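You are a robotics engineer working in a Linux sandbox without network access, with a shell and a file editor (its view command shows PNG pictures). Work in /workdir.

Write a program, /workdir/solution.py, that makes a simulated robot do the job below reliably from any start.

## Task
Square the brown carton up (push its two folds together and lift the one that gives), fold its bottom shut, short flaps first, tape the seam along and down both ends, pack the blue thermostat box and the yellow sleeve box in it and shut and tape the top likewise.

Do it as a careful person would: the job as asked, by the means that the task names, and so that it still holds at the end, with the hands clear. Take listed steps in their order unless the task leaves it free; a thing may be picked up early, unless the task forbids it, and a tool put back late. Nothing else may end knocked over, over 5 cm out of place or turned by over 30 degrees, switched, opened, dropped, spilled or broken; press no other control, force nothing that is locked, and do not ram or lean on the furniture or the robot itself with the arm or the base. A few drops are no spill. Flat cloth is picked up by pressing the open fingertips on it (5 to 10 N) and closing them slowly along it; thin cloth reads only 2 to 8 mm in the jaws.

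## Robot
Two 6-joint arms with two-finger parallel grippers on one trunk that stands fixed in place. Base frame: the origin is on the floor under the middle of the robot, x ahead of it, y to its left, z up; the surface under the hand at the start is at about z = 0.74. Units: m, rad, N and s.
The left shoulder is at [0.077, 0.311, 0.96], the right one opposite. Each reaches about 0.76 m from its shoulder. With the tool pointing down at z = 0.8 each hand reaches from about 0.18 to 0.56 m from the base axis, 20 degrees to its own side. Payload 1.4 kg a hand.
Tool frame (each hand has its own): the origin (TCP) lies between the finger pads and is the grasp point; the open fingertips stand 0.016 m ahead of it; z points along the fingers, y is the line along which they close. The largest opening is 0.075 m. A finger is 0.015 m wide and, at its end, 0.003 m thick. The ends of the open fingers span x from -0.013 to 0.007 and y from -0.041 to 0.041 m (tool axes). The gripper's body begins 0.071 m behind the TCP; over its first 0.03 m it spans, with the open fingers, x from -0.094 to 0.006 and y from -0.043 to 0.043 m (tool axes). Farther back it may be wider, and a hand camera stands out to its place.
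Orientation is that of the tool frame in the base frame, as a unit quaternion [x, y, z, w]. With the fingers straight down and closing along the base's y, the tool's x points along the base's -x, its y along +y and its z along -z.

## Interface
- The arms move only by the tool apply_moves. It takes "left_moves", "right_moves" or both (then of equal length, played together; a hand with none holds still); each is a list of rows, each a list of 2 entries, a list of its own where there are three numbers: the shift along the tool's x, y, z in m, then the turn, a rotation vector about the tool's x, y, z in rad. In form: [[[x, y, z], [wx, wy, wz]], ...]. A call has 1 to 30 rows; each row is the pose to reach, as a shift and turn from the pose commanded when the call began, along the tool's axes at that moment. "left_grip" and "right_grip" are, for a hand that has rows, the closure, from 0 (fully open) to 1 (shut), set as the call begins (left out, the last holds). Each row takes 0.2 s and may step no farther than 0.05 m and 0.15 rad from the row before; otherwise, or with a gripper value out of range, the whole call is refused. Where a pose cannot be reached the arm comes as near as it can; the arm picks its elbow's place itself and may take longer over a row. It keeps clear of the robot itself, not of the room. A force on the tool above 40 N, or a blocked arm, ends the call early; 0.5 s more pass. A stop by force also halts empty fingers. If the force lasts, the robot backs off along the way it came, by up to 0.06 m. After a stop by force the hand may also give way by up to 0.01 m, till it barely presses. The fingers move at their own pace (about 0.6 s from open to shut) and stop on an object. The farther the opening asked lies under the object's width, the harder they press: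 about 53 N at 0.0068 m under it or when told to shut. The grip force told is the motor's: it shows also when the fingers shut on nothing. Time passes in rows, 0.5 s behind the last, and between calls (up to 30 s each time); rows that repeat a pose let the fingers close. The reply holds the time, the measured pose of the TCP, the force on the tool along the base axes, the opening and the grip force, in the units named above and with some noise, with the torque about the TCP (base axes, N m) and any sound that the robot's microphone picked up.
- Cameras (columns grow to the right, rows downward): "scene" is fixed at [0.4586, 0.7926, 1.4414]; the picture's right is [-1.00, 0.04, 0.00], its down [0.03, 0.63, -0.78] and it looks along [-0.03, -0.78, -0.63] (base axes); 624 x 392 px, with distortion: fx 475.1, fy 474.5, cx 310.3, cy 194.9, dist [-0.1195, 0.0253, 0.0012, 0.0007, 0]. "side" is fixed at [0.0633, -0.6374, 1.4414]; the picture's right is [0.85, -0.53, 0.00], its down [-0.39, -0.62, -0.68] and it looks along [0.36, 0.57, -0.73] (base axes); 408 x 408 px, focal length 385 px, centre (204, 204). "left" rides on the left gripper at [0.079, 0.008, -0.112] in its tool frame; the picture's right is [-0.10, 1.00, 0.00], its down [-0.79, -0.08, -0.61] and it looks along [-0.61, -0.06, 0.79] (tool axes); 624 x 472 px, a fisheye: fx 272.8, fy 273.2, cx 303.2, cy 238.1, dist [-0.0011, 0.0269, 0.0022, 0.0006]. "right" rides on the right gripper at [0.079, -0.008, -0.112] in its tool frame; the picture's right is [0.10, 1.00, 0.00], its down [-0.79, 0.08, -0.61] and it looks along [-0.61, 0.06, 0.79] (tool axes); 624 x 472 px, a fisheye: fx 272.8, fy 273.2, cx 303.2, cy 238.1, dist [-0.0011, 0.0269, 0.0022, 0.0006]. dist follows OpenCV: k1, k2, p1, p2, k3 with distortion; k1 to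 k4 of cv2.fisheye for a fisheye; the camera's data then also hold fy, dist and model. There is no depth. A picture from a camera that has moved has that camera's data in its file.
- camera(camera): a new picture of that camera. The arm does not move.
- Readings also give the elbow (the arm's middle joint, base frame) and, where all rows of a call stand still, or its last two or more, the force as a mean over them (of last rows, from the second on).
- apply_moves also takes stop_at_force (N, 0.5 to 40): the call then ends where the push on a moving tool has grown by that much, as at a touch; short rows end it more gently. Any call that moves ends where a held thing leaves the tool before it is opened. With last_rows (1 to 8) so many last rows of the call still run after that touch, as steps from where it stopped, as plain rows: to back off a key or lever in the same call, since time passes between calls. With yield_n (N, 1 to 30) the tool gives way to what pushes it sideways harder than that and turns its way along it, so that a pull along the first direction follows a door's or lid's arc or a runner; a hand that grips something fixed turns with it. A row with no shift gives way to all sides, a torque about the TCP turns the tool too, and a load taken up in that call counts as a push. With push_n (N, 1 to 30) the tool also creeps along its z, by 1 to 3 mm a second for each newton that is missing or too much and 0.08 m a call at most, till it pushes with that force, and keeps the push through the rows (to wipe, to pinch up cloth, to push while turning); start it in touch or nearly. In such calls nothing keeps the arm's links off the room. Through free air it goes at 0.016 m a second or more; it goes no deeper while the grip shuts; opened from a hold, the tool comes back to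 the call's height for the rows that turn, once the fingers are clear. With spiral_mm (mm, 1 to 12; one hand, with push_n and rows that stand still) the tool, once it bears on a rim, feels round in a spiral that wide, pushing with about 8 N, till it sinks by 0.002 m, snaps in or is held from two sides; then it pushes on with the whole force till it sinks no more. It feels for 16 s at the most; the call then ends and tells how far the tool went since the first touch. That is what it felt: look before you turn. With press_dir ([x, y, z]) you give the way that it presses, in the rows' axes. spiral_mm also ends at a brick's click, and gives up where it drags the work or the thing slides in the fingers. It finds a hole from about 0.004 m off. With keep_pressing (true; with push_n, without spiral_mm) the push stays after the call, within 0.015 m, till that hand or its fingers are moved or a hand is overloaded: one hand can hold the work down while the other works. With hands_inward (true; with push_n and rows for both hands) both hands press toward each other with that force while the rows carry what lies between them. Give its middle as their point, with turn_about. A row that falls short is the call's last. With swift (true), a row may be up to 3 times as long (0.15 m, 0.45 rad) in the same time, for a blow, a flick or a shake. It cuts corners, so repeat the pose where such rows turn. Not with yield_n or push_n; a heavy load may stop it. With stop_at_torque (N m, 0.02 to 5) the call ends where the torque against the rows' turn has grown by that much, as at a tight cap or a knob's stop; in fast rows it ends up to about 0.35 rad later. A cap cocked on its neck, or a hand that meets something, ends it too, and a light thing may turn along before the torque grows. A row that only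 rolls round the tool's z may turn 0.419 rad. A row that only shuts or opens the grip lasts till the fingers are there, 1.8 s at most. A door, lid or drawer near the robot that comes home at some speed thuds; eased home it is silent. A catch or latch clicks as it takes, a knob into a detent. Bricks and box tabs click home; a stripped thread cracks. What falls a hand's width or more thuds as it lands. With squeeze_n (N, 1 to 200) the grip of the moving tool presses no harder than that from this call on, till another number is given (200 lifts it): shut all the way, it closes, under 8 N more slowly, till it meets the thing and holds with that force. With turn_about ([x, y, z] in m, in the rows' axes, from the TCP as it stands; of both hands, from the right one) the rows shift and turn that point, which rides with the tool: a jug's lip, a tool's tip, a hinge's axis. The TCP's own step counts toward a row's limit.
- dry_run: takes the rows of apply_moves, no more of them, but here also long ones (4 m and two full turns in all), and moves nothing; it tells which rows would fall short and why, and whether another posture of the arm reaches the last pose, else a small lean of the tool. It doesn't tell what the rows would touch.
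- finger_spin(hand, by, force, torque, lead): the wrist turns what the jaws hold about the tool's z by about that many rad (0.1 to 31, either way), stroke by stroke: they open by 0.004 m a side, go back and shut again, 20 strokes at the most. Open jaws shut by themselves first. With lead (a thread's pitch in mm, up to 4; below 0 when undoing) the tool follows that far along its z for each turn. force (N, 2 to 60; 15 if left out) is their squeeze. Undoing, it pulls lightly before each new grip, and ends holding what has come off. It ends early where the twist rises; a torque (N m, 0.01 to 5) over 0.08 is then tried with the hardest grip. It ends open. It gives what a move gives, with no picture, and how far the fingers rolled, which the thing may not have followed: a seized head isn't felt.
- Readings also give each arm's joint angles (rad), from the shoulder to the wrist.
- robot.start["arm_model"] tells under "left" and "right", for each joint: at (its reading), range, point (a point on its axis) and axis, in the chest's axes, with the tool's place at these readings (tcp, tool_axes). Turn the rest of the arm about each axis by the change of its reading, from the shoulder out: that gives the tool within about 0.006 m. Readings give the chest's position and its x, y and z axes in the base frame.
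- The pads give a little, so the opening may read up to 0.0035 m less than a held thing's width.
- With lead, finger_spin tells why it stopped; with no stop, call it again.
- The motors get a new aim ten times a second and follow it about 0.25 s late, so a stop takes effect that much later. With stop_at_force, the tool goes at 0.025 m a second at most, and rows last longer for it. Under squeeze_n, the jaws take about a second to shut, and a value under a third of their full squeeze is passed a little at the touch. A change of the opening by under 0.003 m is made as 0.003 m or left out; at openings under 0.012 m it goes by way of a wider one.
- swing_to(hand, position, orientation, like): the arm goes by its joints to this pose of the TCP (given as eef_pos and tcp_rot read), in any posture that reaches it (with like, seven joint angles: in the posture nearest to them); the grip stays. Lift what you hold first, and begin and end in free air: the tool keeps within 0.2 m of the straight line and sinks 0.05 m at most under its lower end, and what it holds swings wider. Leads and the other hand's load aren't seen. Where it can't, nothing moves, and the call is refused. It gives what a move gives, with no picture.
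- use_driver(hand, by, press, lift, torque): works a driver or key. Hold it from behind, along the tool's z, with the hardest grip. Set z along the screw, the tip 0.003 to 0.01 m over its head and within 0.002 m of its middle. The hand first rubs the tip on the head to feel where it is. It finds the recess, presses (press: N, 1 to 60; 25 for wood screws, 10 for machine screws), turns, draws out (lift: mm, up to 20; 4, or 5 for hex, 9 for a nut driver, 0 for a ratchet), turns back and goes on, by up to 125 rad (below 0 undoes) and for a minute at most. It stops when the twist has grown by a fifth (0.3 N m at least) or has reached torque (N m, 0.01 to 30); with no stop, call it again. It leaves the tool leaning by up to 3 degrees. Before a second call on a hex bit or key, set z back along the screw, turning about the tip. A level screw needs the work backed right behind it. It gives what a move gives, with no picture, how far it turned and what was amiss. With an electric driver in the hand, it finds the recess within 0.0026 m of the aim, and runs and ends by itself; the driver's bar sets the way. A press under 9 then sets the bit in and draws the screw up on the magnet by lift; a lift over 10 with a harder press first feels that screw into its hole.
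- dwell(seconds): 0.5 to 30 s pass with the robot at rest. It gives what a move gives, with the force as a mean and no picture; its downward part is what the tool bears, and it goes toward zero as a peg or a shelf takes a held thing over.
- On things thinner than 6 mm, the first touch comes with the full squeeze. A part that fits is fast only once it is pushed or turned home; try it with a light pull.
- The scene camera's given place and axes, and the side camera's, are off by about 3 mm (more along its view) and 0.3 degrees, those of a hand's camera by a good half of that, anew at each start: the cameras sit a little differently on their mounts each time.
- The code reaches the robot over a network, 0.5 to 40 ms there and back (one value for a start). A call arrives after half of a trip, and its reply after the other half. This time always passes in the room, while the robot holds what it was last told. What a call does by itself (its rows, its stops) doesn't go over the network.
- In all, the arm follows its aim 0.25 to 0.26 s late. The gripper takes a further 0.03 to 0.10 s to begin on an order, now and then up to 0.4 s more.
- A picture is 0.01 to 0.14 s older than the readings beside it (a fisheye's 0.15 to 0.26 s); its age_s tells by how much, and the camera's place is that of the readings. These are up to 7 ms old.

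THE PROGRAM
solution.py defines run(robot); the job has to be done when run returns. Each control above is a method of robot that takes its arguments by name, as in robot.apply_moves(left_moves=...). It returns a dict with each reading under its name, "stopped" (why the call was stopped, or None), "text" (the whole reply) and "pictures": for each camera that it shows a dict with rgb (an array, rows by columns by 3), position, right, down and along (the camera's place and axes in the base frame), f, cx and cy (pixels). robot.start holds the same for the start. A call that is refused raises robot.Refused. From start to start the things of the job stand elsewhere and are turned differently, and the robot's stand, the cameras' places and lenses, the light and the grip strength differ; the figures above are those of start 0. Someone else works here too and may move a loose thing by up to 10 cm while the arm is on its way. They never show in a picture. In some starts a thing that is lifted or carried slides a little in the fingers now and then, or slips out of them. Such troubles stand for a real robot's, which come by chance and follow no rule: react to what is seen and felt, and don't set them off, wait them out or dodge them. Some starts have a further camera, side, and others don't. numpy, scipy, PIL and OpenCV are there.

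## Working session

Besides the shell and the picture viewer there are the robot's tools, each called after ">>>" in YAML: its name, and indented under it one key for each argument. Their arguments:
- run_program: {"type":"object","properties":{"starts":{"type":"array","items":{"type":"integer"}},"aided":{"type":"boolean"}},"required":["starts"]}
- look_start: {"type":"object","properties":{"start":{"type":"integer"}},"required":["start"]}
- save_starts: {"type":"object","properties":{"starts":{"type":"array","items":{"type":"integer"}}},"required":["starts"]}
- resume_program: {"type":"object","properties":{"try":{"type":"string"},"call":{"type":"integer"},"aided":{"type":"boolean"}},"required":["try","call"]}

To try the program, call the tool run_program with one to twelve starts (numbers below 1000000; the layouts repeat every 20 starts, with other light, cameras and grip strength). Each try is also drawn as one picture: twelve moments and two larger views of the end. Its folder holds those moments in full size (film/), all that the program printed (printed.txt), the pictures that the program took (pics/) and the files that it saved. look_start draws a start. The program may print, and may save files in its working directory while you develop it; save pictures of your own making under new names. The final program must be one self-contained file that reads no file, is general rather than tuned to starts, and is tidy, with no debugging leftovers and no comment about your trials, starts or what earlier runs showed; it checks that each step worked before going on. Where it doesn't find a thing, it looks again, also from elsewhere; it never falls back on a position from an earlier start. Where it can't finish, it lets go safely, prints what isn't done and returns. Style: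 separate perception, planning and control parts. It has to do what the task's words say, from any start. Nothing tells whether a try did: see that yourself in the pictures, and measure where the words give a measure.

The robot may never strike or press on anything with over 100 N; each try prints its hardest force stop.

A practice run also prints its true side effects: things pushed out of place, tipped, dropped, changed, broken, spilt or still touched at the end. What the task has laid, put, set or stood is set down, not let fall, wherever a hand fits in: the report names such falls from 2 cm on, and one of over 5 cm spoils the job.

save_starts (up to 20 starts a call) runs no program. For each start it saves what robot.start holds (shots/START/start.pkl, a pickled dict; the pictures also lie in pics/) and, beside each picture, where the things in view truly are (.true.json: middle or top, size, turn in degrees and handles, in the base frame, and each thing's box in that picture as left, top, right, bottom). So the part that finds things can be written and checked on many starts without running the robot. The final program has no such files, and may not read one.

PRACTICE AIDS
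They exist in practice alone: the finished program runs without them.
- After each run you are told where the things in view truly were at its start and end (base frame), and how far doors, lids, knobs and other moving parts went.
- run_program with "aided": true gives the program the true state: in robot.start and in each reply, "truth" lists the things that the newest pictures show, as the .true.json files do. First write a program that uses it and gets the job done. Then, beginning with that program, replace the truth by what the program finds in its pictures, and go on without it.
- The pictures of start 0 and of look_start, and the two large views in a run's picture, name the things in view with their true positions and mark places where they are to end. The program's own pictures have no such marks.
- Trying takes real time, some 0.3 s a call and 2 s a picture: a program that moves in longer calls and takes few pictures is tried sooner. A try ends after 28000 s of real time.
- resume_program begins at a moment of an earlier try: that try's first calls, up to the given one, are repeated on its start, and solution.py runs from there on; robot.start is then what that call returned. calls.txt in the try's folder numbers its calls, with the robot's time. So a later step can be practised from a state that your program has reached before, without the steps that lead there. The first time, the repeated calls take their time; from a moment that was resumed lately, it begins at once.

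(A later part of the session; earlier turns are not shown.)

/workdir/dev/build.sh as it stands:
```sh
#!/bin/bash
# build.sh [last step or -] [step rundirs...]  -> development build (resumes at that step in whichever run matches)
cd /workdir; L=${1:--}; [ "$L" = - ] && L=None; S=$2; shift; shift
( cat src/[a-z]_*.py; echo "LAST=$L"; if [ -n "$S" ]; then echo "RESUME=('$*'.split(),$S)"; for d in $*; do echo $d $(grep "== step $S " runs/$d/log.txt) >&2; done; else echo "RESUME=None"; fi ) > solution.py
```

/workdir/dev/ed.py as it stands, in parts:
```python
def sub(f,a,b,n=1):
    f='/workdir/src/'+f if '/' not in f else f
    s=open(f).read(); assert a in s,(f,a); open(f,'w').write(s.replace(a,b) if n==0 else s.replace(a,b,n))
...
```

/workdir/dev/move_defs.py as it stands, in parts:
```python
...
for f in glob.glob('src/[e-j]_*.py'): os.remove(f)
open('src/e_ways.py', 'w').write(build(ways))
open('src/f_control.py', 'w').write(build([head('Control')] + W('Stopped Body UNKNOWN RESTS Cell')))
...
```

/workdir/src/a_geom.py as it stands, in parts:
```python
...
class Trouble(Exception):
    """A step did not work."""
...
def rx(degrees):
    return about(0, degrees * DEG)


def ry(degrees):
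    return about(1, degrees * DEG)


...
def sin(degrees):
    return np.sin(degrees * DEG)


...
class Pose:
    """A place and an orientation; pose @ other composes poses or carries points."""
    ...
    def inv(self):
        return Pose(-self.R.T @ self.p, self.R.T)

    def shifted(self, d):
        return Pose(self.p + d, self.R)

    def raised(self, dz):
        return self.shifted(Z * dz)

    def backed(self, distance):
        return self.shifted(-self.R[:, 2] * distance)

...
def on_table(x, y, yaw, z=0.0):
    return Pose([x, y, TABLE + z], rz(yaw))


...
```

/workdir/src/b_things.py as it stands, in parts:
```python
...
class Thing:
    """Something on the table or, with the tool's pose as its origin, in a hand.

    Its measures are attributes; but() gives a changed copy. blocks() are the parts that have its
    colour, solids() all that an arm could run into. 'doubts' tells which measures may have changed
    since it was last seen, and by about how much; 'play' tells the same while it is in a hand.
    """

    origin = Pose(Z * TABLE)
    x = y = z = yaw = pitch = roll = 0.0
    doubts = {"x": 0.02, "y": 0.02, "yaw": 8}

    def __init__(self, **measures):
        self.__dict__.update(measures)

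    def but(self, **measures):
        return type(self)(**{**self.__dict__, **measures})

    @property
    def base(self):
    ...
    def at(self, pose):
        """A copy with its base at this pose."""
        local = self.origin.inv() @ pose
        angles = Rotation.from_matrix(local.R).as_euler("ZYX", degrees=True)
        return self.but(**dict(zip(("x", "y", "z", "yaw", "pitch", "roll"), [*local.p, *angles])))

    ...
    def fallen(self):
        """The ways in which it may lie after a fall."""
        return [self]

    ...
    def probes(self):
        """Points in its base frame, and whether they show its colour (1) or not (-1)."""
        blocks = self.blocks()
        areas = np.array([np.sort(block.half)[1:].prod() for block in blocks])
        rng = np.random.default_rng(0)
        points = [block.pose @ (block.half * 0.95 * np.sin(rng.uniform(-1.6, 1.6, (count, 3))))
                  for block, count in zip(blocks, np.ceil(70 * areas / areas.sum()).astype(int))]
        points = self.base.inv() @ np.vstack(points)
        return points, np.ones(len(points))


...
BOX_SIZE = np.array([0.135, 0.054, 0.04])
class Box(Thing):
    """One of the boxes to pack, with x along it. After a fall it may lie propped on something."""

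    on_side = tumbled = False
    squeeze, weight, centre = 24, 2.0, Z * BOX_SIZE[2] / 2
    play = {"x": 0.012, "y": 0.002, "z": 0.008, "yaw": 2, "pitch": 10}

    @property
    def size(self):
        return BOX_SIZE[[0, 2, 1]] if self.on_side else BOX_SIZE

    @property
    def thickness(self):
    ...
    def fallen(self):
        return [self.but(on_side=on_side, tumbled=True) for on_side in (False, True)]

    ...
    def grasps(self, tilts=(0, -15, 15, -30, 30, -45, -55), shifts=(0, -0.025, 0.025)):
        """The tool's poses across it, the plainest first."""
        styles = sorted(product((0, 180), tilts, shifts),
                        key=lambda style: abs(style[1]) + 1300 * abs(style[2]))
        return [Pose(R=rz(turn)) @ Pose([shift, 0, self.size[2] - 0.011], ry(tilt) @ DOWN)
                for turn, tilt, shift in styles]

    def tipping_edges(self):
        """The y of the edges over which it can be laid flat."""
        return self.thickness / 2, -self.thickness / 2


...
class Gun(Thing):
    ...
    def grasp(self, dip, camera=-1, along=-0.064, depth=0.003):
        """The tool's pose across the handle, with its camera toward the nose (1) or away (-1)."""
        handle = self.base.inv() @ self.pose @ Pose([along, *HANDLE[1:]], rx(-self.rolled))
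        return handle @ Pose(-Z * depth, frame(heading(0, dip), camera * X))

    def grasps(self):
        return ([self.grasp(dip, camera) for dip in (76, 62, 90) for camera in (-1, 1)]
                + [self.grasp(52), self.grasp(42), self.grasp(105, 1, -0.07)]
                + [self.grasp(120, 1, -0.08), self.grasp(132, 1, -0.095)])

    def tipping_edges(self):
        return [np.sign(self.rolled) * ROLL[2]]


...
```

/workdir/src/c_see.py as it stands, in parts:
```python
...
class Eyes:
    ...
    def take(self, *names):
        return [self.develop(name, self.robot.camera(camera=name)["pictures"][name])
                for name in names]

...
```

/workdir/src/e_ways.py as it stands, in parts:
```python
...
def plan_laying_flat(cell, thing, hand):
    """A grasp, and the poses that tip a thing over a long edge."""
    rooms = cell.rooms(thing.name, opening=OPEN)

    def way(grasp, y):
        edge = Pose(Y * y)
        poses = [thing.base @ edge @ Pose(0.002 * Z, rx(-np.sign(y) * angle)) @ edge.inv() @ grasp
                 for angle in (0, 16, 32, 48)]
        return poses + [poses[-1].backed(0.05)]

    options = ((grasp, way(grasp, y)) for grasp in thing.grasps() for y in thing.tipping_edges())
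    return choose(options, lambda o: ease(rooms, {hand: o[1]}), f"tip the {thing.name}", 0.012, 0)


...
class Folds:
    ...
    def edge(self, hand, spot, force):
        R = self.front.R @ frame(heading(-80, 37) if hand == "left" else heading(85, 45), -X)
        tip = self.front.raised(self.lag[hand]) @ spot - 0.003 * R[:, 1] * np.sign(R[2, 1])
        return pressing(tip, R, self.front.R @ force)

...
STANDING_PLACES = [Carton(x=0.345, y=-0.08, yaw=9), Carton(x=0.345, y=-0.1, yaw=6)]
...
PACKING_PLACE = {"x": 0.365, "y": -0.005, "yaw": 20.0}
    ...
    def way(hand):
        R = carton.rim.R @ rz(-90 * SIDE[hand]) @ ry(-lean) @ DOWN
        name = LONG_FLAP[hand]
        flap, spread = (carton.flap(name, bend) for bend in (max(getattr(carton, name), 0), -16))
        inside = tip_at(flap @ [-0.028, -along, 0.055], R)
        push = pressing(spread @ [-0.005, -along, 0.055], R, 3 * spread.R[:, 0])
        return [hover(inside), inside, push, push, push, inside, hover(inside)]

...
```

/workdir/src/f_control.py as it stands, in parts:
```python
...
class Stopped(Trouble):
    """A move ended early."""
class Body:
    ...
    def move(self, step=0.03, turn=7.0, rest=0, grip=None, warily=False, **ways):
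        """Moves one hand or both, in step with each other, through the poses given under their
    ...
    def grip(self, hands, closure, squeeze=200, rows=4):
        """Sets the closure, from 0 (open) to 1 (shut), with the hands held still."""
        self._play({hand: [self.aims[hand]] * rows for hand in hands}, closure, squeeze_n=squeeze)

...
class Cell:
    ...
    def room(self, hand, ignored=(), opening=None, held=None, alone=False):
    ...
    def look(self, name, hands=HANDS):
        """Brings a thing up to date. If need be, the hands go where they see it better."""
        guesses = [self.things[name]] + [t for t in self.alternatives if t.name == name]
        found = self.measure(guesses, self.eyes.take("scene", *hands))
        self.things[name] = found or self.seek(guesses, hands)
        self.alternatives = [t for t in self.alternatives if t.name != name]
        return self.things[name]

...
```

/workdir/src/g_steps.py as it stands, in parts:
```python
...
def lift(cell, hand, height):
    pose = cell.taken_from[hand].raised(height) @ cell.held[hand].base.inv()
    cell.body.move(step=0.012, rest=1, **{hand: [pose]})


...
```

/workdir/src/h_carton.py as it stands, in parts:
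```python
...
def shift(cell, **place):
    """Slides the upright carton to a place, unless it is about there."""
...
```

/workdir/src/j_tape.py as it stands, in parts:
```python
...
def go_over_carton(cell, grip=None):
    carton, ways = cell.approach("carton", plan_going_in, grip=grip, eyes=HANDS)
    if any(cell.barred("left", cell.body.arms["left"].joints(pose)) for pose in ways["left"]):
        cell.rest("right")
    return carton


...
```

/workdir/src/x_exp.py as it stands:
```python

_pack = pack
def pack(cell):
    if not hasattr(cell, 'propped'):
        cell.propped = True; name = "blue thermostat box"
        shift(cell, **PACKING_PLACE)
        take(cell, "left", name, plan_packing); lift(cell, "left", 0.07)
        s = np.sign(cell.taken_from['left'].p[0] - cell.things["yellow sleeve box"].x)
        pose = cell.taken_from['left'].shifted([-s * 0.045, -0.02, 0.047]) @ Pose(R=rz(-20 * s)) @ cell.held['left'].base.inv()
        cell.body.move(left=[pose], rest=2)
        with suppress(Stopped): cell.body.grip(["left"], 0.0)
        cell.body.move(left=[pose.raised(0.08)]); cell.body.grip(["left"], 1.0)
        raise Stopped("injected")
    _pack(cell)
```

>>> resume_program:
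  try: "118_start4011"
  call: 292
  aided: true

```text
start 4011: the program ran to its end; ended at 752 s after 145 calls; force stops 0; side effects: none; picture: runs/120_start4011/film.png
truly, at the start (base frame, m): brown carton middle [0.465, -0.143, 0.742], turned -101.0 degrees; blue thermostat box middle [0.558, 0.046, 0.76], turned -148.0 degrees; brown carton inside top [0.422, -0.134, 0.818], turned -101.0 degrees; yellow sleeve box middle [0.498, 0.218, 0.76], turned 41.0 degrees; brown carton front bottom flap middle [0.378, -0.126, 0.742], turned to 0.0 degrees (shut 90.0, open 0.0); brown carton left bottom flap middle [0.388, -0.097, 0.748], turned to 0.0 degrees (shut 90.0, open 0.0); brown carton back bottom flap middle [0.35, -0.273, 0.751], turned to 0.0 degrees (shut 90.0, open 0.0); brown carton left wall middle [0.471, -0.113, 0.748], turned to 2.0 degrees (shut 90.0, open 0.0); brown carton back wall middle [0.437, -0.29, 0.751], turned to 178.0 degrees (shut 90.0, open 0.0); brown carton right bottom flap middle [0.348, -0.303, 0.744], turned to -0.0 degrees (shut 90.0, open 0.0); brown carton right wall middle [0.431, -0.32, 0.744], turned to 2.0 degrees (shut 90.0, open 0.0); brown carton front top flap middle [0.553, -0.159, 0.742], turned to 0.0 degrees (shut 90.0, open 0.0); brown carton left top flap middle [0.554, -0.129, 0.748], turned to 0.0 degrees (shut 90.0, open 0.0); brown carton back top flap middle [0.524, -0.307, 0.751], turned to 0.0 degrees (shut 90.0, open 0.0); brown carton right top flap middle [0.515, -0.335, 0.744], turned to -0.0 degrees (shut 90.0, open 0.0); leaflet middle [0.769, -0.25, 0.873], turned -90.0 degrees
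truly, at the end (base frame, m): brown carton middle [0.438, 0.018, 0.792], turned -71.0 degrees; blue thermostat box middle [0.367, -0.011, 0.767], turned 110.0 degrees; yellow sleeve box middle [0.366, -0.011, 0.807], turned -70.0 degrees; brown carton right top flap middle [0.391, -0.082, 0.864], turned to 49.4 degrees (shut 90.0, open 0.0); brown carton left top flap middle [0.34, 0.065, 0.864], turned to 49.2 degrees (shut 90.0, open 0.0); brown carton back top flap middle [0.294, -0.034, 0.881], turned to 1.2 degrees (shut 90.0, open 0.0); brown carton right wall middle [0.401, -0.109, 0.792], turned to 89.6 degrees (shut 90.0, open 0.0); brown carton front top flap middle [0.438, 0.018, 0.881], turned to -1.0 degrees (shut 90.0, open 0.0); brown carton left wall middle [0.33, 0.092, 0.792], turned to 89.6 degrees (shut 90.0, open 0.0); brown carton back wall middle [0.293, -0.034, 0.792], turned to 90.4 degrees (shut 90.0, open 0.0); brown carton left bottom flap middle [0.343, 0.056, 0.746], turned to 89.8 degrees (shut 90.0, open 0.0); leaflet middle [0.769, -0.25, 0.873], turned -90.0 degrees
truly, parts that move: brown carton front bottom flap turns from 90 (shut) to 0 (open) degrees: 0 at the start, 0 to 90.2 on the way, 90.1 at the end; brown carton left bottom flap turns from 90 (shut) to 0 (open) degrees: 0 at the start, 0 to 89.9 on the way, 89.8 at the end; brown carton back bottom flap turns from 90 (shut) to 0 (open) degrees: 0 at the start, 0 to 90.2 on the way, 90.1 at the end; brown carton left wall turns from 90 (shut) to 0 (open) degrees: 2 at the start, 2 to 89.6 on the way, 89.6 at the end; brown carton back wall turns from 90 (shut) to 0 (open) degrees: 178 at the start, 90.4 to 178 on the way, 90.4 at the end; brown carton right bottom flap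 turns from 90 (shut) to 0 (open) degrees: -0 at the start, -0 to 89.9 on the way, 89.8 at the end; brown carton right wall turns from 90 (shut) to 0 (open) degrees: 2 at the start, 2 to 89.6 on the way, 89.6 at the end; brown carton front top flap turns from 90 (shut) to 0 (open) degrees: 0 at the start, -1.2 to 0 on the way, -1 at the end
```

```bash
cd /workdir && grep -E '!!|fit|TEXT|w0.003' runs/120_start4011/log.txt | sed -E 's/ (sc|le|ri|si)[0-9]+\/[0-9]+//g' | cut -c1-150 | head -50
```

```text
# [296] fit1 blue t q=1.00 x=0.331 y=0.206 yaw=-0 sd2.5 err [-1.  3.  0.] yaw -0.3 tilt 0
!! retry injected
# [310] fit2 carton q=0.93 x=0.364 y=-0.005 yaw=20 near=1 left=0 far=-1 right=0 sd2.0  f[2 1 0] n[1 2 0] l[2 1 0] r[2 1 0] | bbf=90 fbf=90 lbf=90 lw=9
# [315] fit3 blue t q=0.70 x=0.377 y=0.181 yaw=12 sd3.3 err [  4.  -1. -23.] yaw -8.8 tilt 19
# [318] fit4 carton q=0.92 x=0.357 y=0.003 yaw=20 near=2 left=1 far=-1 right=2 sd5.1  f[-2  2  0] n[-2  3  0] l[-2  3  0] r[-2  2  0] | bbf=90 fbf=90 
 [322] t=568 r [0.419 0.063 0.901] e[ 2.  1. -2.] 0.2d F[-5. -2. -1.] w0.003
 [323] t=572 r [ 0.439 -0.058  0.899] e[-1.  0. -4.] 0.4d F[5. 2. 0.] w0.003
# [328] fit5 carton q=0.97 x=0.363 y=-0.099 yaw=5 near=2 left=1 far=-1 right=3 sd3.1  f[-1  1  0] n[-1  2  0] l[0 1 0] r[-2  2  0] | bbf=90 fbf=90 lbf
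# [331] fit6 blue t q=0.45 x=0.340 y=0.139 yaw=31 sd2.7 err [3. 4. 0.] yaw 0.5 tilt 0
# [335] fit7 blue t q=0.85 x=0.335 y=0.146 yaw=31 sd3.4 err [-2. 11.  0.] yaw 0.2 tilt 0
# [338] fit8 blue t q=0.49 x=0.334 y=0.144 yaw=31 sd2.5 err [-3.  9.  0.] yaw -0.4 tilt 0
# [342] fit9 blue t q=0.83 x=0.334 y=0.145 yaw=31 sd3.1 err [-3. 10.  0.] yaw 0.1 tilt 0
!! retry the blue thermostat box is not between the fingers
# [353] fit10 blue t q=0.99 x=0.333 y=0.141 yaw=32 sd2.5 err [-2.  2.  0.] yaw -0.5 tilt 0
# [360] fit11 blue t q=0.96 x=0.334 y=0.142 yaw=31 sd2.6 err [0. 5. 0.] yaw 0.1 tilt 0
# [364] fit12 blue t q=1.00 x=0.333 y=0.139 yaw=31 sd2.5 err [-1.  2.  0.] yaw 0.0 tilt 0
# [369] fit13 blue t q=0.97 x=-0.000 y=0.000 z=0.031 yaw=180 pitch=-1 sd1.1 err [ 1.  3. -2.] yaw -0.8 tilt 1
# [375] fit14 blue t q=0.97 x=0.335 y=0.205 yaw=-1 sd2.5 err [-0.  2.  0.] yaw -0.6 tilt 0
# [380] fit15 carton q=0.86 x=0.365 y=-0.099 yaw=5 near=1 left=-1 far=0 right=0 sd1.6  f[0 1 0] n[0 2 0] l[1 2 0] r[0 2 0] | bbf=90 fbf=90 lbf=90 lw=9
# [387] fit16 carton q=0.84 x=0.366 y=-0.006 yaw=19 near=1 left=-1 far=-1 right=-2 sd1.6  f[1 3 0] n[1 4 0] l[1 3 0] r[1 3 0] | lbf=90 lw=90
# [391] fit17 blue t q=1.00 x=0.335 y=0.205 yaw=-1 sd2.5 err [0. 2. 0.] yaw -0.7 tilt 0
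# [398] fit18 carton q=0.92 x=0.366 y=-0.006 yaw=19 near=2 left=2 far=-2 right=1 sd2.3  f[1 3 0] n[1 4 0] l[1 3 0] r[1 3 0] | bbf=90 fbf=90 lbf=90 lw=
# [399] fit19 blue t q=1.00 x=-0.001 y=0.001 z=0.035 yaw=180 pitch=0 sd1.1 err [4. 3. 1.] yaw -0.2 tilt 14
# [405] fit20 blue t q=0.95 x=0.370 y=-0.010 yaw=110 sd3.7 err [3. 1. 0.] yaw -0.0 tilt 0
# [409] fit21 yellow q=1.00 x=0.493 y=0.206 yaw=1 sd2.5 err [-1.  3.  0.] yaw -0.4 tilt 0
# [416] fit22 carton q=0.93 x=0.366 y=-0.006 yaw=19 near=2 left=1 far=-2 right=1 sd2.3  f[0 1 0] n[0 3 0] l[1 3 0] r[0 2 0] | bbf=90 fbf=90 lbf=90 lw=
# [417] fit23 yellow q=1.00 x=-0.001 y=0.001 z=0.034 yaw=180 pitch=-2 sd1.2 err [3. 3. 1.] yaw -0.4 tilt 13
# [423] fit24 yellow q=0.66 x=0.370 y=-0.010 yaw=111 sd3.0 err [4. 1. 0.] yaw 1.1 tilt 0
# [428] fit25 carton q=0.96 x=0.365 y=-0.006 yaw=20 near=4 left=-0 far=-2 right=-0 sd1.8  f[0 2 0] n[0 2 0] l[0 2 0] r[0 2 0] | bbf=90 fbf=90 lbf=90 l
# [434] fit26 carton q=0.98 x=0.366 y=-0.006 yaw=19 near=1 left=50 far=-2 right=50 sd3.0  f[1 2 0] n[1 3 0] l[1 3 0] r[1 2 0] | lbf=90 ltf=49 lw=90 rb
```

```bash
cd /workdir && sed -i 's/-0.02, 0.047\]) @ Pose(R=rz(-20 \* s))/0.003, 0.047]) @ Pose(R=rz(0))/' src/x_exp.py && dev/build.sh 12 11 118_start4011
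```

```text
118_start4011 == step 11 pack at call 292 t=514 real=596
```

>>> resume_program:
  try: "118_start4011"
  call: 292
  aided: true

```text
start 4011: the program ran to its end; ended at 626 s after 71 calls; force stops 0; side effects: none; picture: runs/121_start4011/film.png
truly, at the start (base frame, m): brown carton middle [0.465, -0.143, 0.742], turned -101.0 degrees; blue thermostat box middle [0.558, 0.046, 0.76], turned -148.0 degrees; brown carton inside top [0.422, -0.134, 0.818], turned -101.0 degrees; yellow sleeve box middle [0.498, 0.218, 0.76], turned 41.0 degrees; brown carton front bottom flap middle [0.378, -0.126, 0.742], turned to 0.0 degrees (shut 90.0, open 0.0); brown carton left bottom flap middle [0.388, -0.097, 0.748], turned to 0.0 degrees (shut 90.0, open 0.0); brown carton back bottom flap middle [0.35, -0.273, 0.751], turned to 0.0 degrees (shut 90.0, open 0.0); brown carton left wall middle [0.471, -0.113, 0.748], turned to 2.0 degrees (shut 90.0, open 0.0); brown carton back wall middle [0.437, -0.29, 0.751], turned to 178.0 degrees (shut 90.0, open 0.0); brown carton right bottom flap middle [0.348, -0.303, 0.744], turned to -0.0 degrees (shut 90.0, open 0.0); brown carton right wall middle [0.431, -0.32, 0.744], turned to 2.0 degrees (shut 90.0, open 0.0); brown carton front top flap middle [0.553, -0.159, 0.742], turned to 0.0 degrees (shut 90.0, open 0.0); brown carton left top flap middle [0.554, -0.129, 0.748], turned to 0.0 degrees (shut 90.0, open 0.0); brown carton back top flap middle [0.524, -0.307, 0.751], turned to 0.0 degrees (shut 90.0, open 0.0); brown carton right top flap middle [0.515, -0.335, 0.744], turned to -0.0 degrees (shut 90.0, open 0.0); leaflet middle [0.769, -0.25, 0.873], turned -90.0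 degrees
truly, at the end (base frame, m): brown carton middle [0.435, 0.02, 0.792], turned -70.0 degrees; blue thermostat box middle [0.364, -0.007, 0.767], turned 110.0 degrees; yellow sleeve box middle [0.364, -0.005, 0.807], turned -70.0 degrees; brown carton back top flap middle [0.291, -0.033, 0.881], turned to 1.3 degrees (shut 90.0, open 0.0); brown carton front top flap middle [0.435, 0.02, 0.881], turned to -0.6 degrees (shut 90.0, open 0.0); brown carton right top flap middle [0.399, -0.106, 0.877], turned to 1.0 degrees (shut 90.0, open 0.0); brown carton left top flap middle [0.326, 0.094, 0.877], turned to 0.2 degrees (shut 90.0, open 0.0); brown carton back wall middle [0.291, -0.033, 0.792], turned to 90.4 degrees (shut 90.0, open 0.0); brown carton right wall middle [0.399, -0.107, 0.792], turned to 89.6 degrees (shut 90.0, open 0.0); brown carton left wall middle [0.326, 0.094, 0.792], turned to 89.6 degrees (shut 90.0, open 0.0); brown carton back bottom flap middle [0.327, -0.02, 0.742], turned to 90.2 degrees (shut 90.0, open 0.0); brown carton front bottom flap middle [0.399, 0.007, 0.742], turned to 90.2 degrees (shut 90.0, open 0.0); brown carton right bottom flap middle [0.386, -0.071, 0.746], turned to 89.9 degrees (shut 90.0, open 0.0); brown carton left bottom flap middle [0.339, 0.058, 0.746], turned to 89.9 degrees (shut 90.0, open 0.0); red tape gun middle [0.448, -0.591, 0.769], turned 34.0 degrees
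truly, parts that move: brown carton front bottom flap turns from 90 (shut) to 0 (open) degrees: 0 at the start, 0 to 90.2 on the way, 90.2 at the end; brown carton left bottom flap turns from 90 (shut) to 0 (open) degrees: 0 at the start, 0 to 89.9 on the way, 89.9 at the end; brown carton back bottom flap turns from 90 (shut) to 0 (open) degrees: 0 at the start, 0 to 90.2 on the way, 90.2 at the end; brown carton left wall turns from 90 (shut) to 0 (open) degrees: 2 at the start, 2 to 89.6 on the way, 89.6 at the end; brown carton back wall turns from 90 (shut) to 0 (open) degrees: 178 at the start, 90.4 to 178 on the way, 90.4 at the end; brown carton right bottom flap turns from 90 (shut) to 0 (open) degrees: -0 at the start, -0 to 89.9 on the way, 89.9 at the end; brown carton right wall turns from 90 (shut) to 0 (open) degrees: 2 at the start, 2 to 89.6 on the way, 89.6 at the end; brown carton front top flap turns from 90 (shut) to 0 (open) degrees: 0 at the start, -0.6 to 0 on the way, -0.6 at the end
```

```bash
cd /workdir && grep -E '!!|fit.* (blue|yell)|TEXT|choose put' runs/121_start4011/log.txt | sed -E 's/ (sc|le|ri|si)[0-9]+\/[0-9]+//g' | cut -c1-150 | head -40
```

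```text
# [296] fit1 blue t q=1.00 x=0.331 y=0.206 yaw=-0 sd2.5 err [-1.  3.  0.] yaw -0.2 tilt 0
!! retry injected
# [315] fit3 blue t q=0.52 x=0.379 y=0.203 yaw=-11 sd3.4 err [  4.  -2. -22.] yaw -11.8 tilt 20
# [321] fit4 blue t q=0.56 x=0.379 y=0.196 yaw=-10 sd2.2 err [  4.  -9. -22.] yaw -11.4 tilt 20
# [325] fit5 blue t q=0.95 x=0.351 y=0.262 yaw=-4 sd2.5 err [-0.  2.  0.] yaw -0.7 tilt 0
# [328] fit6 blue t q=1.00 x=0.351 y=0.263 yaw=-3 sd2.5 err [-0.  3.  0.] yaw -0.4 tilt 0
# [336] fit8 blue t q=1.00 x=0.001 y=0.001 z=0.036 yaw=180 pitch=2 sd1.1 err [4. 3. 2.] yaw 0.1 tilt 16
# [342] fit9 blue t q=1.00 x=0.367 y=-0.006 yaw=110 sd3.7 err [3. 1. 0.] yaw -0.2 tilt 0
# [346] fit10 yellow q=0.97 x=0.495 y=0.208 yaw=-0 sd2.5 err [1. 4. 0.] yaw -0.3 tilt 0
# [354] fit12 yellow q=1.00 x=0.004 y=0.001 z=0.035 yaw=180 pitch=0 sd1.1 err [3. 3. 2.] yaw -0.4 tilt 15
# [360] fit13 yellow q=0.67 x=0.366 y=-0.004 yaw=111 sd3.0 err [2. 1. 0.] yaw 0.9 tilt 0
```

```bash
cd /workdir && dev/build.sh 12 11 118_start4025
```

```text
118_start4025 == step 11 pack at call 272 t=485 real=566
```

>>> resume_program:
  try: "118_start4025"
  call: 272
  aided: true

```text
start 4025: the program ran to its end; ended at 812 s after 214 calls; force stops 0; side effects: pk thermostats on the floor; pk thermostats was dropped, not set down; blue thermostat box was let fall 74 cm into its place; picture: runs/122_start4025/film.png
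truly, at the start (base frame, m): brown carton middle [0.305, -0.254, 0.742], turned -86.0 degrees; blue thermostat box middle [0.45, -0.064, 0.76], turned 109.0 degrees; brown carton inside top [0.261, -0.257, 0.818], turned -86.0 degrees; yellow sleeve box middle [0.444, 0.124, 0.76], turned 3.0 degrees; brown carton left wall middle [0.303, -0.224, 0.748], turned to 2.0 degrees (shut 90.0, open 0.0); brown carton back wall middle [0.316, -0.403, 0.751], turned to 178.0 degrees (shut 90.0, open 0.0); brown carton front top flap middle [0.394, -0.247, 0.742], turned to 0.0 degrees (shut 90.0, open 0.0); brown carton left top flap middle [0.388, -0.217, 0.748], turned to 0.0 degrees (shut 90.0, open 0.0); brown carton back top flap middle [0.405, -0.397, 0.751], turned to 0.0 degrees (shut 90.0, open 0.0); brown carton left bottom flap middle [0.218, -0.23, 0.748], turned to 0.0 degrees (shut 90.0, open 0.0); brown carton front bottom flap middle [0.217, -0.26, 0.742], turned to 0.0 degrees (shut 90.0, open 0.0); brown carton back bottom flap middle [0.228, -0.41, 0.751], turned to 0.0 degrees (shut 90.0, open 0.0); leaflet middle [0.653, -0.277, 0.873], turned -96.0 degrees; red tape gun middle [0.374, -0.629, 0.769], turned 21.0 degrees
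truly, at the end (base frame, m): brown carton middle [0.441, 0.02, 0.792], turned -70.0 degrees; blue thermostat box middle [0.32, 0.637, 0.02], turned 109.0 degrees; brown carton inside top [0.369, -0.006, 0.748], turned -70.0 degrees; yellow sleeve box middle [0.502, 0.199, 0.76], turned 2.0 degrees; red tape gun middle [0.373, -0.63, 0.769], turned 20.0 degrees; brown carton left top flap middle [0.333, 0.094, 0.877], turned to 0.2 degrees (shut 90.0, open 0.0); brown carton right top flap middle [0.405, -0.106, 0.877], turned to 1.2 degrees (shut 90.0, open 0.0); brown carton left wall middle [0.333, 0.094, 0.792], turned to 89.6 degrees (shut 90.0, open 0.0); brown carton right wall middle [0.405, -0.107, 0.792], turned to 89.6 degrees (shut 90.0, open 0.0)
truly, parts that move: brown carton left wall turns from 90 (shut) to 0 (open) degrees: 2 at the start, 2 to 130.3 on the way, 89.6 at the end; brown carton back wall turns from 90 (shut) to 0 (open) degrees: 178 at the start, 49.7 to 178 on the way, 90.4 at the end; brown carton front top flap turns from 90 (shut) to 0 (open) degrees: 0 at the start, -0.6 to 4.3 on the way, 1 at the end; brown carton left top flap turns from 90 (shut) to 0 (open) degrees: 0 at the start, 0 to 0.4 on the way, 0.2 at the end; brown carton back top flap turns from 90 (shut) to 0 (open) degrees: 0 at the start, 0 to 4.6 on the way, 1.3 at the end; brown carton left bottom flap turns from 90 (shut) to 0 (open) degrees: 0 at the start, 0 to 99.7 on the way, 89.7 at the end; brown carton front bottom flap turns from 90 (shut) to 0 (open) degrees: 0 at the start, -1.5 to 90.2 on the way, 90 at the end; brown carton back bottom flap turns from 90 (shut) to 0 (open) degrees: 0 at the start, -22.3 to 90.2 on the way, 90 at the end
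failed in pack Trouble('the blue thermostat box is not to be seen')
```

```bash
cd /workdir && grep -E '!!|fit.* (blue|yell)|TEXT|choose put' runs/122_start4025/log.txt | sed -E 's/ (sc|le|ri|si)[0-9]+\/[0-9]+//g' | cut -c1-150 | head -40
```

```text
# [276] fit1 blue t q=1.00 x=0.332 y=0.205 yaw=-1 sd2.5 err [-3.  3.  0.] yaw -0.6 tilt 0
!! retry injected
# [295] fit3 blue t q=0.63 x=0.373 y=0.203 yaw=-11 sd3.3 err [ -2.  -1. -21.] yaw -11.1 tilt 19
# [314] fit7 blue t q=0.57 x=0.370 y=0.197 yaw=-6 sd2.7 err [ -5.  -7. -21.] yaw -5.8 tilt 19
!! retry the blue thermostat box is not between the fingers
# [324] fit8 blue t q=0.68 x=0.369 y=0.195 yaw=-8 sd2.7 err [ -4.  -0. -21.] yaw -3.7 tilt 19
   TEXT ['heard: thud']
# [331] fit9 blue t q=0.00 x=0.371 y=0.205 yaw=-7 sd20.0 err [  49. -422.  740.] yaw 63.6 tilt 180
# [335] fit10 blue t q=0.00 x=0.371 y=0.205 yaw=-7 sd20.0 err [  51. -432.  740.] yaw 63.6 tilt 180
# [341] fit11 blue t q=0.00 x=0.371 y=0.205 yaw=-7 sd20.0 err [  51. -432.  740.] yaw 63.6 tilt 180
# [347] fit12 blue t q=0.00 x=0.371 y=0.205 yaw=-7 sd20.0 err [  51. -432.  740.] yaw 63.6 tilt 180
!! retry the blue thermostat box is not to be seen
# [365] fit15 blue t q=0.24 x=0.246 y=0.267 yaw=22 sd5.3 err [ -74. -370.  740.] yaw -86.6 tilt 180
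# [369] fit16 blue t q=0.00 x=0.371 y=0.205 yaw=-7 sd20.0 err [  51. -432.  740.] yaw 63.6 tilt 180
# [376] fit17 blue t q=0.00 x=0.371 y=0.205 yaw=-7 sd20.0 
# [382] fit18 blue t q=0.00 x=0.371 y=0.205 yaw=-7 sd20.0 err [  51. -432.  740.] yaw 63.6 tilt 180
!! retry the blue thermostat box is not to be seen
# [388] fit19 blue t q=0.23 x=0.248 y=0.265 yaw=25 sd5.5 err [ -72. -372.  740.] yaw -83.6 tilt 180
# [392] fit20 blue t q=0.00 x=0.371 y=0.205 yaw=-7 sd20.0 err [  51. -432.  740.] yaw 63.6 tilt 180
# [399] fit21 blue t q=0.00 x=0.371 y=0.205 yaw=-7 sd20.0 
# [405] fit22 blue t q=0.00 x=0.371 y=0.205 yaw=-7 sd20.0 err [  51. -432.  740.] yaw 63.6 tilt 180
!! retry the blue thermostat box is not to be seen
# [411] fit23 blue t q=0.24 x=0.245 y=0.267 yaw=22 sd5.4 err [ -75. -370.  740.] yaw -87.2 tilt 180
# [415] fit24 blue t q=0.00 x=0.371 y=0.205 yaw=-7 sd20.0 err [  51. -432.  740.] yaw 63.6 tilt 180
# [422] fit25 blue t q=0.00 x=0.371 y=0.205 yaw=-7 sd20.0 
# [428] fit26 blue t q=0.00 x=0.371 y=0.205 yaw=-7 sd20.0 err [  51. -432.  740.] yaw 63.6 tilt 180
!! retry the blue thermostat box is not to be seen
# [434] fit27 blue t q=0.24 x=0.245 y=0.267 yaw=21 sd5.3 err [ -75. -370.  740.] yaw -87.6 tilt 180
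# [438] fit28 blue t q=0.00 x=0.371 y=0.205 yaw=-7 sd20.0 err [  51. -432.  740.] yaw 63.6 tilt 180
# [445] fit29 blue t q=0.00 x=0.371 y=0.205 yaw=-7 sd20.0 
# [451] fit30 blue t q=0.00 x=0.371 y=0.205 yaw=-7 sd20.0 err [  51. -432.  740.] yaw 63.6 tilt 180
!! retry the blue thermostat box is not to be seen
# [457] fit31 blue t q=0.24 x=0.245 y=0.268 yaw=21 sd5.4 err [ -75. -369.  740.] yaw -88.1 tilt 180
# [461] fit32 blue t q=0.00 x=0.371 y=0.205 yaw=-7 sd20.0 err [  51. -432.  740.] yaw 63.6 tilt 180
# [468] fit33 blue t q=0.00 x=0.371 y=0.205 yaw=-7 sd20.0 
# [474] fit34 blue t q=0.00 x=0.371 y=0.205 yaw=-7 sd20.0 err [  51. -432.  740.] yaw 63.6 tilt 180
!! retry the blue thermostat box is not to be seen
!! Trouble('the blue thermostat box is not to be seen') 
```

```bash
cd /workdir && sed -n 110,160p src/b_things.py; awk '/^def search/,/^class Calibration/' src/c_see.py; grep -n "tumbled\|\.doubts" src/*.py; sed -n '/\[324\]/,/\[331\]/p' runs/122_start4025/log.txt | cut -c1-140
```

```text
    name, colour, rolled = "tape gun", "red", 0
    squeeze, weight, centre = 200, 5.0, np.array([0.018, 0, 0.029])
    play = {"x": 0.008, "y": 0.002, "z": 0.005, "yaw": 2, "pitch": 8, "roll": 2}
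    HEIGHTS_AND_PITCHES = {0: (0.029, 0), 180: (0.027, -5), 90: (0.046, -7), -90: (0.05, -21)}

    @property
    def on_side(self):
        return abs(self.rolled) == 90

    @property
    def thickness(self):
        return HANDLE_SIZE[2 if self.on_side else 1]

    @property
    def pose(self):
        height, pitch = self.HEIGHTS_AND_PITCHES[self.rolled]
        return self.base @ Pose(Z * height, ry(pitch) @ rx(self.rolled)) @ Pose(-Z * ROLL[2])

    def fallen(self):
        return [self.but(rolled=rolled) for rolled in self.HEIGHTS_AND_PITCHES]

    def blocks(self):
        pose, across = self.pose, 2 * HUB_RADIUS * 0.987
        hub = [Block(pose @ Pose(ROLL + Z * 0.023, rz(turn)), [across, across * 0.199, 0.001])
               for turn in np.arange(0, 180, 22.5)]
        if self.rolled == 180:
            hub = [Block(pose @ Pose(ROLL + [0, 0.012 + width / 2, -0.023]), [length, width, 0.001])
                   for length, width in ((0.064, 0.008), (0.05, 0.016), (0.028, 0.023))]
        return hub + [Block(pose @ Pose(HANDLE), HANDLE_SIZE - 0.004 * (1 - axis))
                      for axis in (X, Y, Z)]

    def solids(self):
        pose = self.pose
        roll = [Block(pose @ Pose(ROLL, rz(turn)), [0.107, 0.044, 0.058])
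                for turn in (0, 45, 90, 135)]
        return roll + [Block(pose @ Pose([0.113, -0.037, 0.029]), [0.081, 0.05, 0.058]),
                       Block(pose @ Pose(HANDLE), HANDLE_SIZE)]

    def grasp(self, dip, camera=-1, along=-0.064, depth=0.003):
        """The tool's pose across the handle, with its camera toward the nose (1) or away (-1)."""
        handle = self.base.inv() @ self.pose @ Pose([along, *HANDLE[1:]], rx(-self.rolled))
        return handle @ Pose(-Z * depth, frame(heading(0, dip), camera * X))

    def grasps(self):
        return ([self.grasp(dip, camera) for dip in (76, 62, 90) for camera in (-1, 1)]
                + [self.grasp(52), self.grasp(42), self.grasp(105, 1, -0.07)]
                + [self.grasp(120, 1, -0.08), self.grasp(132, 1, -0.095)])

    def tipping_edges(self):
        return [np.sign(self.rolled) * ROLL[2]]

def search(thing, pictures, distance=np.inf, turn=180.0):
    """Finds where on the table, within a distance and a turn of its present place, the thing best
    covers pixels of its colour. Returns it and the share of its probes that agree, per picture."""
    points, signs = thing.probes()
    maps = [picture.evidence(thing.colour) for picture in pictures]
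    rng = np.random.default_rng(0)

    def offsets(yaws):
        return points @ np.swapaxes(rz(yaws), -1, -2) + Z * (TABLE + thing.z)

    def allowed(places):
        x, y, yaw = places.T
        return places[(np.hypot(x - thing.x, y - thing.y) <= distance) & (np.abs(x - 0.52) < 0.36)
                      & (np.abs(y + 0.2) < 0.62) & (np.abs(wrap(yaw - thing.yaw)) <= turn)]

    def agreement(places):
        world = offsets(places[:, 2]) + (places * [1, 1, 0])[:, None]
        return np.array([(lookup(evidence, picture.project(world)) * signs).mean(axis=1)
                         for picture, evidence in zip(pictures, maps)])

    places = [np.array([[thing.x, thing.y, thing.yaw]])]
    for picture, evidence in zip(pictures, maps):
        pixels = np.argwhere(evidence > 0.3)[:, ::-1]
        if len(pixels):
            yaws = thing.yaw + rng.uniform(-turn, turn, 8000)
            picks = rng.choice(np.flatnonzero(signs > 0), len(yaws))
            probes = offsets(yaws)[np.arange(len(yaws)), picks]
            spots = picture.on_level(rng.choice(pixels, len(yaws)), probes[:, 2]) - probes
            places.append(allowed(np.column_stack([spots[:, :2], yaws]))[:700])
    places = np.vstack(places)
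    for spread in (1, 0.6, 0.3, 0.15):
        best = places[np.argsort(-agreement(places).sum(axis=0))[:int(60 * spread)]]
        scatter = rng.normal(size=(500, 3)) * spread * [0.015, 0.015, 8]
        places = np.vstack([best, allowed(rng.choice(best, 500) + scatter)])
    scores = agreement(places)
    best = np.argmax(scores.sum(axis=0))
    return thing.but(**dict(zip(("x", "y", "yaw"), places[best]))), scores[:, best]


def tape_contrast(carton, pictures, tail):
    """How much more orange than the card beside it the tape's track looks, at stations along the
    seam and so far down both ends. It is minus infinity where no picture shows a station."""
    ends = [((0, side * (LENGTH / 2 + CARD), -depth), side * Y)
            for side, depth in product((-1, 1), np.linspace(0.012, tail, 3))]
    seam = [((0, y, CARD / 2), Z) for y in np.linspace(-0.095, 0.095, 11)]
    stations, normals = np.swapaxes(ends + seam, 0, 1)
    rim, best = carton.rim, -np.inf
    for picture, side in product(pictures, (1, -1)):
        tape, card = (rim @ (stations + side * across * X) for across in (0.01, 0.045))
        facing = (unit(picture.camera.p - tape) @ rim.R * normals).sum(axis=1) > 0.4
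        seen = facing & picture.clear_view(tape) & picture.clear_view(card)
        warmth = lookup(smooth(picture.warm, 1.2), picture.project(np.array([tape, card])))
        best = np.maximum(best, np.where(seen, warmth[0] - warmth[1], -np.inf))
    return best
src/b_things.py:66:    on_side = tumbled = False
src/b_things.py:79:        return [self.but(on_side=on_side, tumbled=True) for on_side in (False, True)]
src/b_things.py:86:        return self.blocks() + [above] * self.tumbled
src/b_things.py:217:        doubts = dict(Thing.doubts) if self.lying else {**Thing.doubts, **loose}
src/f_control.py:214:        fits = [Fit(guess, guess.doubts, pictures) for guess in guesses]
src/f_control.py:216:            fits += [Fit(search(guess, pictures, distance, turn)[0], guess.doubts, pictures)
src/g_steps.py:34:    body, eyes, doubts = cell.body, cell.eyes, Thing.doubts
src/g_steps.py:40:            cell.things["carton"], doubts = carton or cell.things["carton"], Thing.doubts
src/g_steps.py:87:    held = cell.held[hand] = cell.things.pop(name).but(origin=Pose(), tumbled=False).at(grasp.inv())
# [324] fit8 blue t q=0.68 sc1/1 le37/55 x=0.369 y=0.195 yaw=-8 sd2.7 err [ -4.  -0. -21.] yaw -3.7 tilt 19
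choose tip the blue thermostat box  0.02
 [325] t=565 l [0.369 0.194 0.77 ] e[ 0. -0.  1.] 0.6d F[-1.  0.  2.] w0.074
 [326] t=568 l [0.369 0.195 0.77 ] e[ 0. -0.  1.] 0.4d F[0. 0. 2.] w0.054
 [327] t=572 l [0.373 0.226 0.78 ] e[ 2.  4. -6.] 2.0d F[-2. -1. -1.] w0.053
 [328] t=574 l [0.372 0.225 0.782] e[ 0.  3. -3.] 1.3d F[ 0. -0.  0.] w0.075
 [329] t=577 l [0.377 0.262 0.843] e[-1.  0. -2.] 0.5d F[ 1.  0. -3.] w0.075
   TEXT ['heard: thud']
# [331] fit9 blue t q=0.00 sc0/5 le0/45 x=0.371 y=0.205 yaw=-7 sd20.0 err [  49. -422.  740.] yaw 63.6 tilt 180
```

```bash
cd /workdir && python3 - <<'E'
exec(open('dev/ed.py').read())
sub('b_things.py','''    x = y = z = yaw = pitch = roll = 0.0
    doubts''','''    x = y = z = yaw = pitch = roll = 0.0
    tumbled = False
    doubts''')
sub('b_things.py','''        """Points in its base frame, and whether they show its colour (1) or not (-1)."""''','''        """Points about its place, and whether they show its colour (1) or not (-1)."""''')
sub('b_things.py','''        points = self.base.inv() @ np.vstack(points)
        return points, np.ones(len(points))''','''        points = on_table(self.x, self.y, self.yaw).raised(self.z).inv() @ np.vstack(points)
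        return points, np.ones(len(points))''')
sub('b_things.py','''    """One of the boxes to pack, with x along it. After a fall it may lie propped on something."""

    on_side = tumbled = False
''','''    """One of the boxes to pack, with x along it. After a fall it may lie on its side, and with one
    end on something that props it up by an angle."""

    on_side, prop = False, 0.0
''')
sub('b_things.py','''    @property
    def size(self):
        return BOX_SIZE[[0, 2, 1]]''','''    @property
    def base(self):
        return super().base @ Pose(Z * abs(sin(self.prop)) * self.size[0] / 2, ry(self.prop))

    @property
    def doubts(self):
        return {**Thing.doubts, "prop": 5} if self.prop else Thing.doubts

    @property
    def size(self):
        return BOX_SIZE[[0, 2, 1]]''')
sub('b_things.py','''        return [self.but(on_side=on_side, tumbled=True) for on_side in (False, True)]''','''        return [self.but(on_side=on_side, prop=prop, tumbled=True)
                for on_side, prop in product((False, True), (0.0, 19.0, -19.0))]''')
sub('f_control.py','''        guesses = [self.things[name]] + [t for t in self.alternatives if t.name == name]
''','''        thing = self.things[name]
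        guesses = [thing] + [t for t in self.alternatives if t.name == name]
        guesses += thing.fallen() if thing.tumbled else []
''')
sub('g_steps.py','''    held = cell.held[hand] = cell.things.pop(name).but(origin=Pose(), tumbled=False).at(grasp.inv())
    body.carried[hand] = [(held.weight, held.base @ held.centre)]''','''    held = cell.things.pop(name).but(origin=Pose(), tumbled=False, prop=0.0).at(grasp.inv())
    cell.held[hand], body.carried[hand] = held, [(held.weight, held.base @ held.centre)]''')
sub('e_ways.py','''    """A grasp, and the poses that tip a thing over a long edge."""
    rooms''','''    """A grasp, and the poses that tip a thing over a long edge, toward the middle of the table
    if there is room."""
    if not thing.on_side:
        raise Trouble(f"the {thing.name} is not on its side")
    rooms''')
sub('e_ways.py','''    options = ((grasp, way(grasp, y)) for grasp in thing.grasps() for y in thing.tipping_edges())
''','''    middle = thing.base.inv() @ STANDING_PLACES[0].base.p
    edges = sorted(thing.tipping_edges(), key=lambda y: -y * middle[1])
    options = ((grasp, way(grasp, y)) for y in edges for grasp in thing.grasps())
''')
E
sed -n '/def plan_laying_flat/,/^def raking_way/p' src/e_ways.py; grep -n "def probes" -A3 src/b_things.py | grep -v '"""'; dev/build.sh 12 11 118_start4025
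```

```text
def plan_laying_flat(cell, thing, hand):
    """A grasp, and the poses that tip a thing over a long edge, toward the middle of the table
    if there is room."""
    if not thing.on_side:
        raise Trouble(f"the {thing.name} is not on its side")
    rooms = cell.rooms(thing.name, opening=OPEN)

    def way(grasp, y):
        edge = Pose(Y * y)
        poses = [thing.base @ edge @ Pose(0.002 * Z, rx(-np.sign(y) * angle)) @ edge.inv() @ grasp
                 for angle in (0, 16, 32, 48)]
        return poses + [poses[-1].backed(0.05)]

    middle = thing.base.inv() @ STANDING_PLACES[0].base.p
    edges = sorted(thing.tipping_edges(), key=lambda y: -y * middle[1])
    options = ((grasp, way(grasp, y)) for y in edges for grasp in thing.grasps())
    return choose(options, lambda o: ease(rooms, {hand: o[1]}), f"tip the {thing.name}", 0.012, 0)


def raking_way(block, out, dip):
49:    def probes(self):
51-        blocks = self.blocks()
52-        areas = np.array([np.sort(block.half)[1:].prod() for block in blocks])
--
194:    def probes(self):
195-        points, signs = super().probes()
196-        blanks = self.base.inv() @ self.board @ self.BLANKS
197-        return np.vstack([points, blanks]), np.concatenate([signs, -np.ones(len(blanks))])118_start4025 == step 11 pack at call 272 t=485 real=566
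```

>>> resume_program:
  try: "118_start4025"
  call: 272
  aided: true

```text
start 4025: the program ran to its end; ended at 578 s after 62 calls; force stops 0; side effects: none; picture: runs/123_start4025/film.png
truly, at the start (base frame, m): brown carton middle [0.305, -0.254, 0.742], turned -86.0 degrees; blue thermostat box middle [0.45, -0.064, 0.76], turned 109.0 degrees; brown carton inside top [0.261, -0.257, 0.818], turned -86.0 degrees; yellow sleeve box middle [0.444, 0.124, 0.76], turned 3.0 degrees; brown carton left wall middle [0.303, -0.224, 0.748], turned to 2.0 degrees (shut 90.0, open 0.0); brown carton back wall middle [0.316, -0.403, 0.751], turned to 178.0 degrees (shut 90.0, open 0.0); brown carton front top flap middle [0.394, -0.247, 0.742], turned to 0.0 degrees (shut 90.0, open 0.0); brown carton left top flap middle [0.388, -0.217, 0.748], turned to 0.0 degrees (shut 90.0, open 0.0); brown carton back top flap middle [0.405, -0.397, 0.751], turned to 0.0 degrees (shut 90.0, open 0.0); brown carton left bottom flap middle [0.218, -0.23, 0.748], turned to 0.0 degrees (shut 90.0, open 0.0); brown carton front bottom flap middle [0.217, -0.26, 0.742], turned to 0.0 degrees (shut 90.0, open 0.0); brown carton back bottom flap middle [0.228, -0.41, 0.751], turned to 0.0 degrees (shut 90.0, open 0.0); leaflet middle [0.653, -0.277, 0.873], turned -96.0 degrees; red tape gun middle [0.374, -0.629, 0.769], turned 21.0 degrees
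truly, at the end (base frame, m): brown carton middle [0.432, 0.018, 0.792], turned -70.0 degrees; blue thermostat box middle [0.362, -0.016, 0.767], turned 109.0 degrees; yellow sleeve box middle [0.361, -0.015, 0.807], turned -71.0 degrees; brown carton back top flap middle [0.289, -0.034, 0.881], turned to 1.3 degrees (shut 90.0, open 0.0); brown carton front top flap middle [0.433, 0.018, 0.881], turned to -0.5 degrees (shut 90.0, open 0.0); brown carton right top flap middle [0.396, -0.108, 0.877], turned to 1.2 degrees (shut 90.0, open 0.0); brown carton left top flap middle [0.324, 0.093, 0.877], turned to 0.2 degrees (shut 90.0, open 0.0); brown carton back wall middle [0.288, -0.034, 0.792], turned to 90.4 degrees (shut 90.0, open 0.0); brown carton right wall middle [0.396, -0.109, 0.792], turned to 89.6 degrees (shut 90.0, open 0.0); brown carton left wall middle [0.324, 0.093, 0.792], turned to 89.6 degrees (shut 90.0, open 0.0); brown carton back bottom flap middle [0.324, -0.021, 0.742], turned to 90.0 degrees (shut 90.0, open 0.0); brown carton right bottom flap middle [0.383, -0.073, 0.745], turned to 89.7 degrees (shut 90.0, open 0.0); brown carton front bottom flap middle [0.396, 0.005, 0.742], turned to 90.0 degrees (shut 90.0, open 0.0); brown carton left bottom flap middle [0.337, 0.057, 0.745], turned to 89.7 degrees (shut 90.0, open 0.0); leaflet middle [0.653, -0.277, 0.873], turned -96.0 degrees; red tape gun middle [0.373, -0.63, 0.769], turned 20.0 degrees
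truly, parts that move: brown carton left wall turns from 90 (shut) to 0 (open) degrees: 2 at the start, 2 to 89.6 on the way, 89.6 at the end; brown carton back wall turns from 90 (shut) to 0 (open) degrees: 178 at the start, 90.4 to 178 on the way, 90.4 at the end; brown carton front top flap turns from 90 (shut) to 0 (open) degrees: 0 at the start, -0.5 to 0 on the way, -0.5 at the end; brown carton left top flap turns from 90 (shut) to 0 (open) degrees: 0 at the start, 0 to 0.2 on the way, 0.2 at the end; brown carton back top flap turns from 90 (shut) to 0 (open) degrees: 0 at the start, 0 to 1.3 on the way, 1.3 at the end; brown carton left bottom flap turns from 90 (shut) to 0 (open) degrees: 0 at the start, 0 to 89.7 on the way, 89.7 at the end; brown carton front bottom flap turns from 90 (shut) to 0 (open) degrees: 0 at the start, 0 to 90 on the way, 90 at the end; brown carton back bottom flap turns from 90 (shut) to 0 (open) degrees: 0 at the start, 0 to 90 on the way, 90 at the end
```

```bash
cd /workdir && grep -E '!!|fit.* (blue|yell)|TEXT|choose put' runs/123_start4025/log.txt | sed -E 's/ (sc|le|ri|si)[0-9]+\/[0-9]+//g' | cut -c1-150 | head -24
```

```text
# [276] fit1 blue t q=1.00 x=0.331 y=0.204 yaw=-1 sd2.6 err [-4.  2.  0.] yaw -0.7 tilt 0
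!! retry injected
# [295] fit3 blue t q=0.97 x=0.381 y=0.208 yaw=1 prop=-20 sd3.4 err [-4.  5.  0.] yaw 1.2 tilt 20
# [299] fit4 blue t q=1.00 x=0.381 y=0.204 yaw=-0 prop=-17 sd2.3 err [-3.  1. -3.] yaw -0.5 tilt 20
# [307] fit6 blue t q=1.00 x=-0.000 y=-0.001 z=0.031 yaw=180 pitch=1 sd1.1 err [ 2.  2. -5.] yaw -0.6 tilt 16
# [313] fit7 blue t q=1.00 x=0.360 y=-0.013 yaw=109 sd3.7 err [-2.  3.  0.] yaw 0.1 tilt 0
# [317] fit8 yellow q=0.84 x=0.496 y=0.204 yaw=0 sd2.5 err [-4.  2.  0.] yaw -0.8 tilt 0
# [325] fit10 yellow q=1.00 x=0.001 y=-0.000 z=0.037 yaw=180 pitch=-2 sd1.2 err [ 0.  2. -4.] yaw 0.1 tilt 13
# [331] fit11 yellow q=0.76 x=0.360 y=-0.013 yaw=108 sd3.0 err [-1.  2.  0.] yaw -0.5 tilt 0
```

```bash
cd /workdir && cat > src/x_exp.py <<'E'

_pack = pack
def pack(cell):
    n = cell.__dict__['inj'] = cell.__dict__.get('inj', 0) + 1
    name = "blue thermostat box"
    if n == 1:
        shift(cell, **PACKING_PLACE)
        take(cell, "left", name, plan_packing); lift(cell, "left", 0.035); go_over_carton(cell)
        cell.taken_from['left'] = cell.taken_from['left'].shifted([0.05, -0.03, 0])
        raise Trouble("injected slide")
    if n == 2:
        take(cell, "left", name, plan_packing); lift(cell, "left", 0.06)
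        pose = cell.taken_from['left'].shifted([0, -0.012, 0.03]); pose = Pose(pose.p, rx(-66) @ pose.R) @ cell.held['left'].base.inv()
        cell.body.move(left=[pose.raised(.03), pose], rest=2)
        with suppress(Stopped): cell.body.grip(["left"], 0.0)
        cell.body.move(step=0.008, left=[pose.backed(0.06), pose.backed(0.06).raised(0.05)]); cell.body.grip(["left"], 1.0)
        cell.things[name] = cell.held['left'].but(origin=Thing.origin).at(cell.taken_from['left']); cell.held['left'] = None; cell.body.carried['left'] = []; cell.lost[name] = 'left'
        raise Stopped("injected")
    _pack(cell)
E
dev/build.sh 12 11 118_start4025
```

```text
118_start4025 == step 11 pack at call 272 t=485 real=566
```

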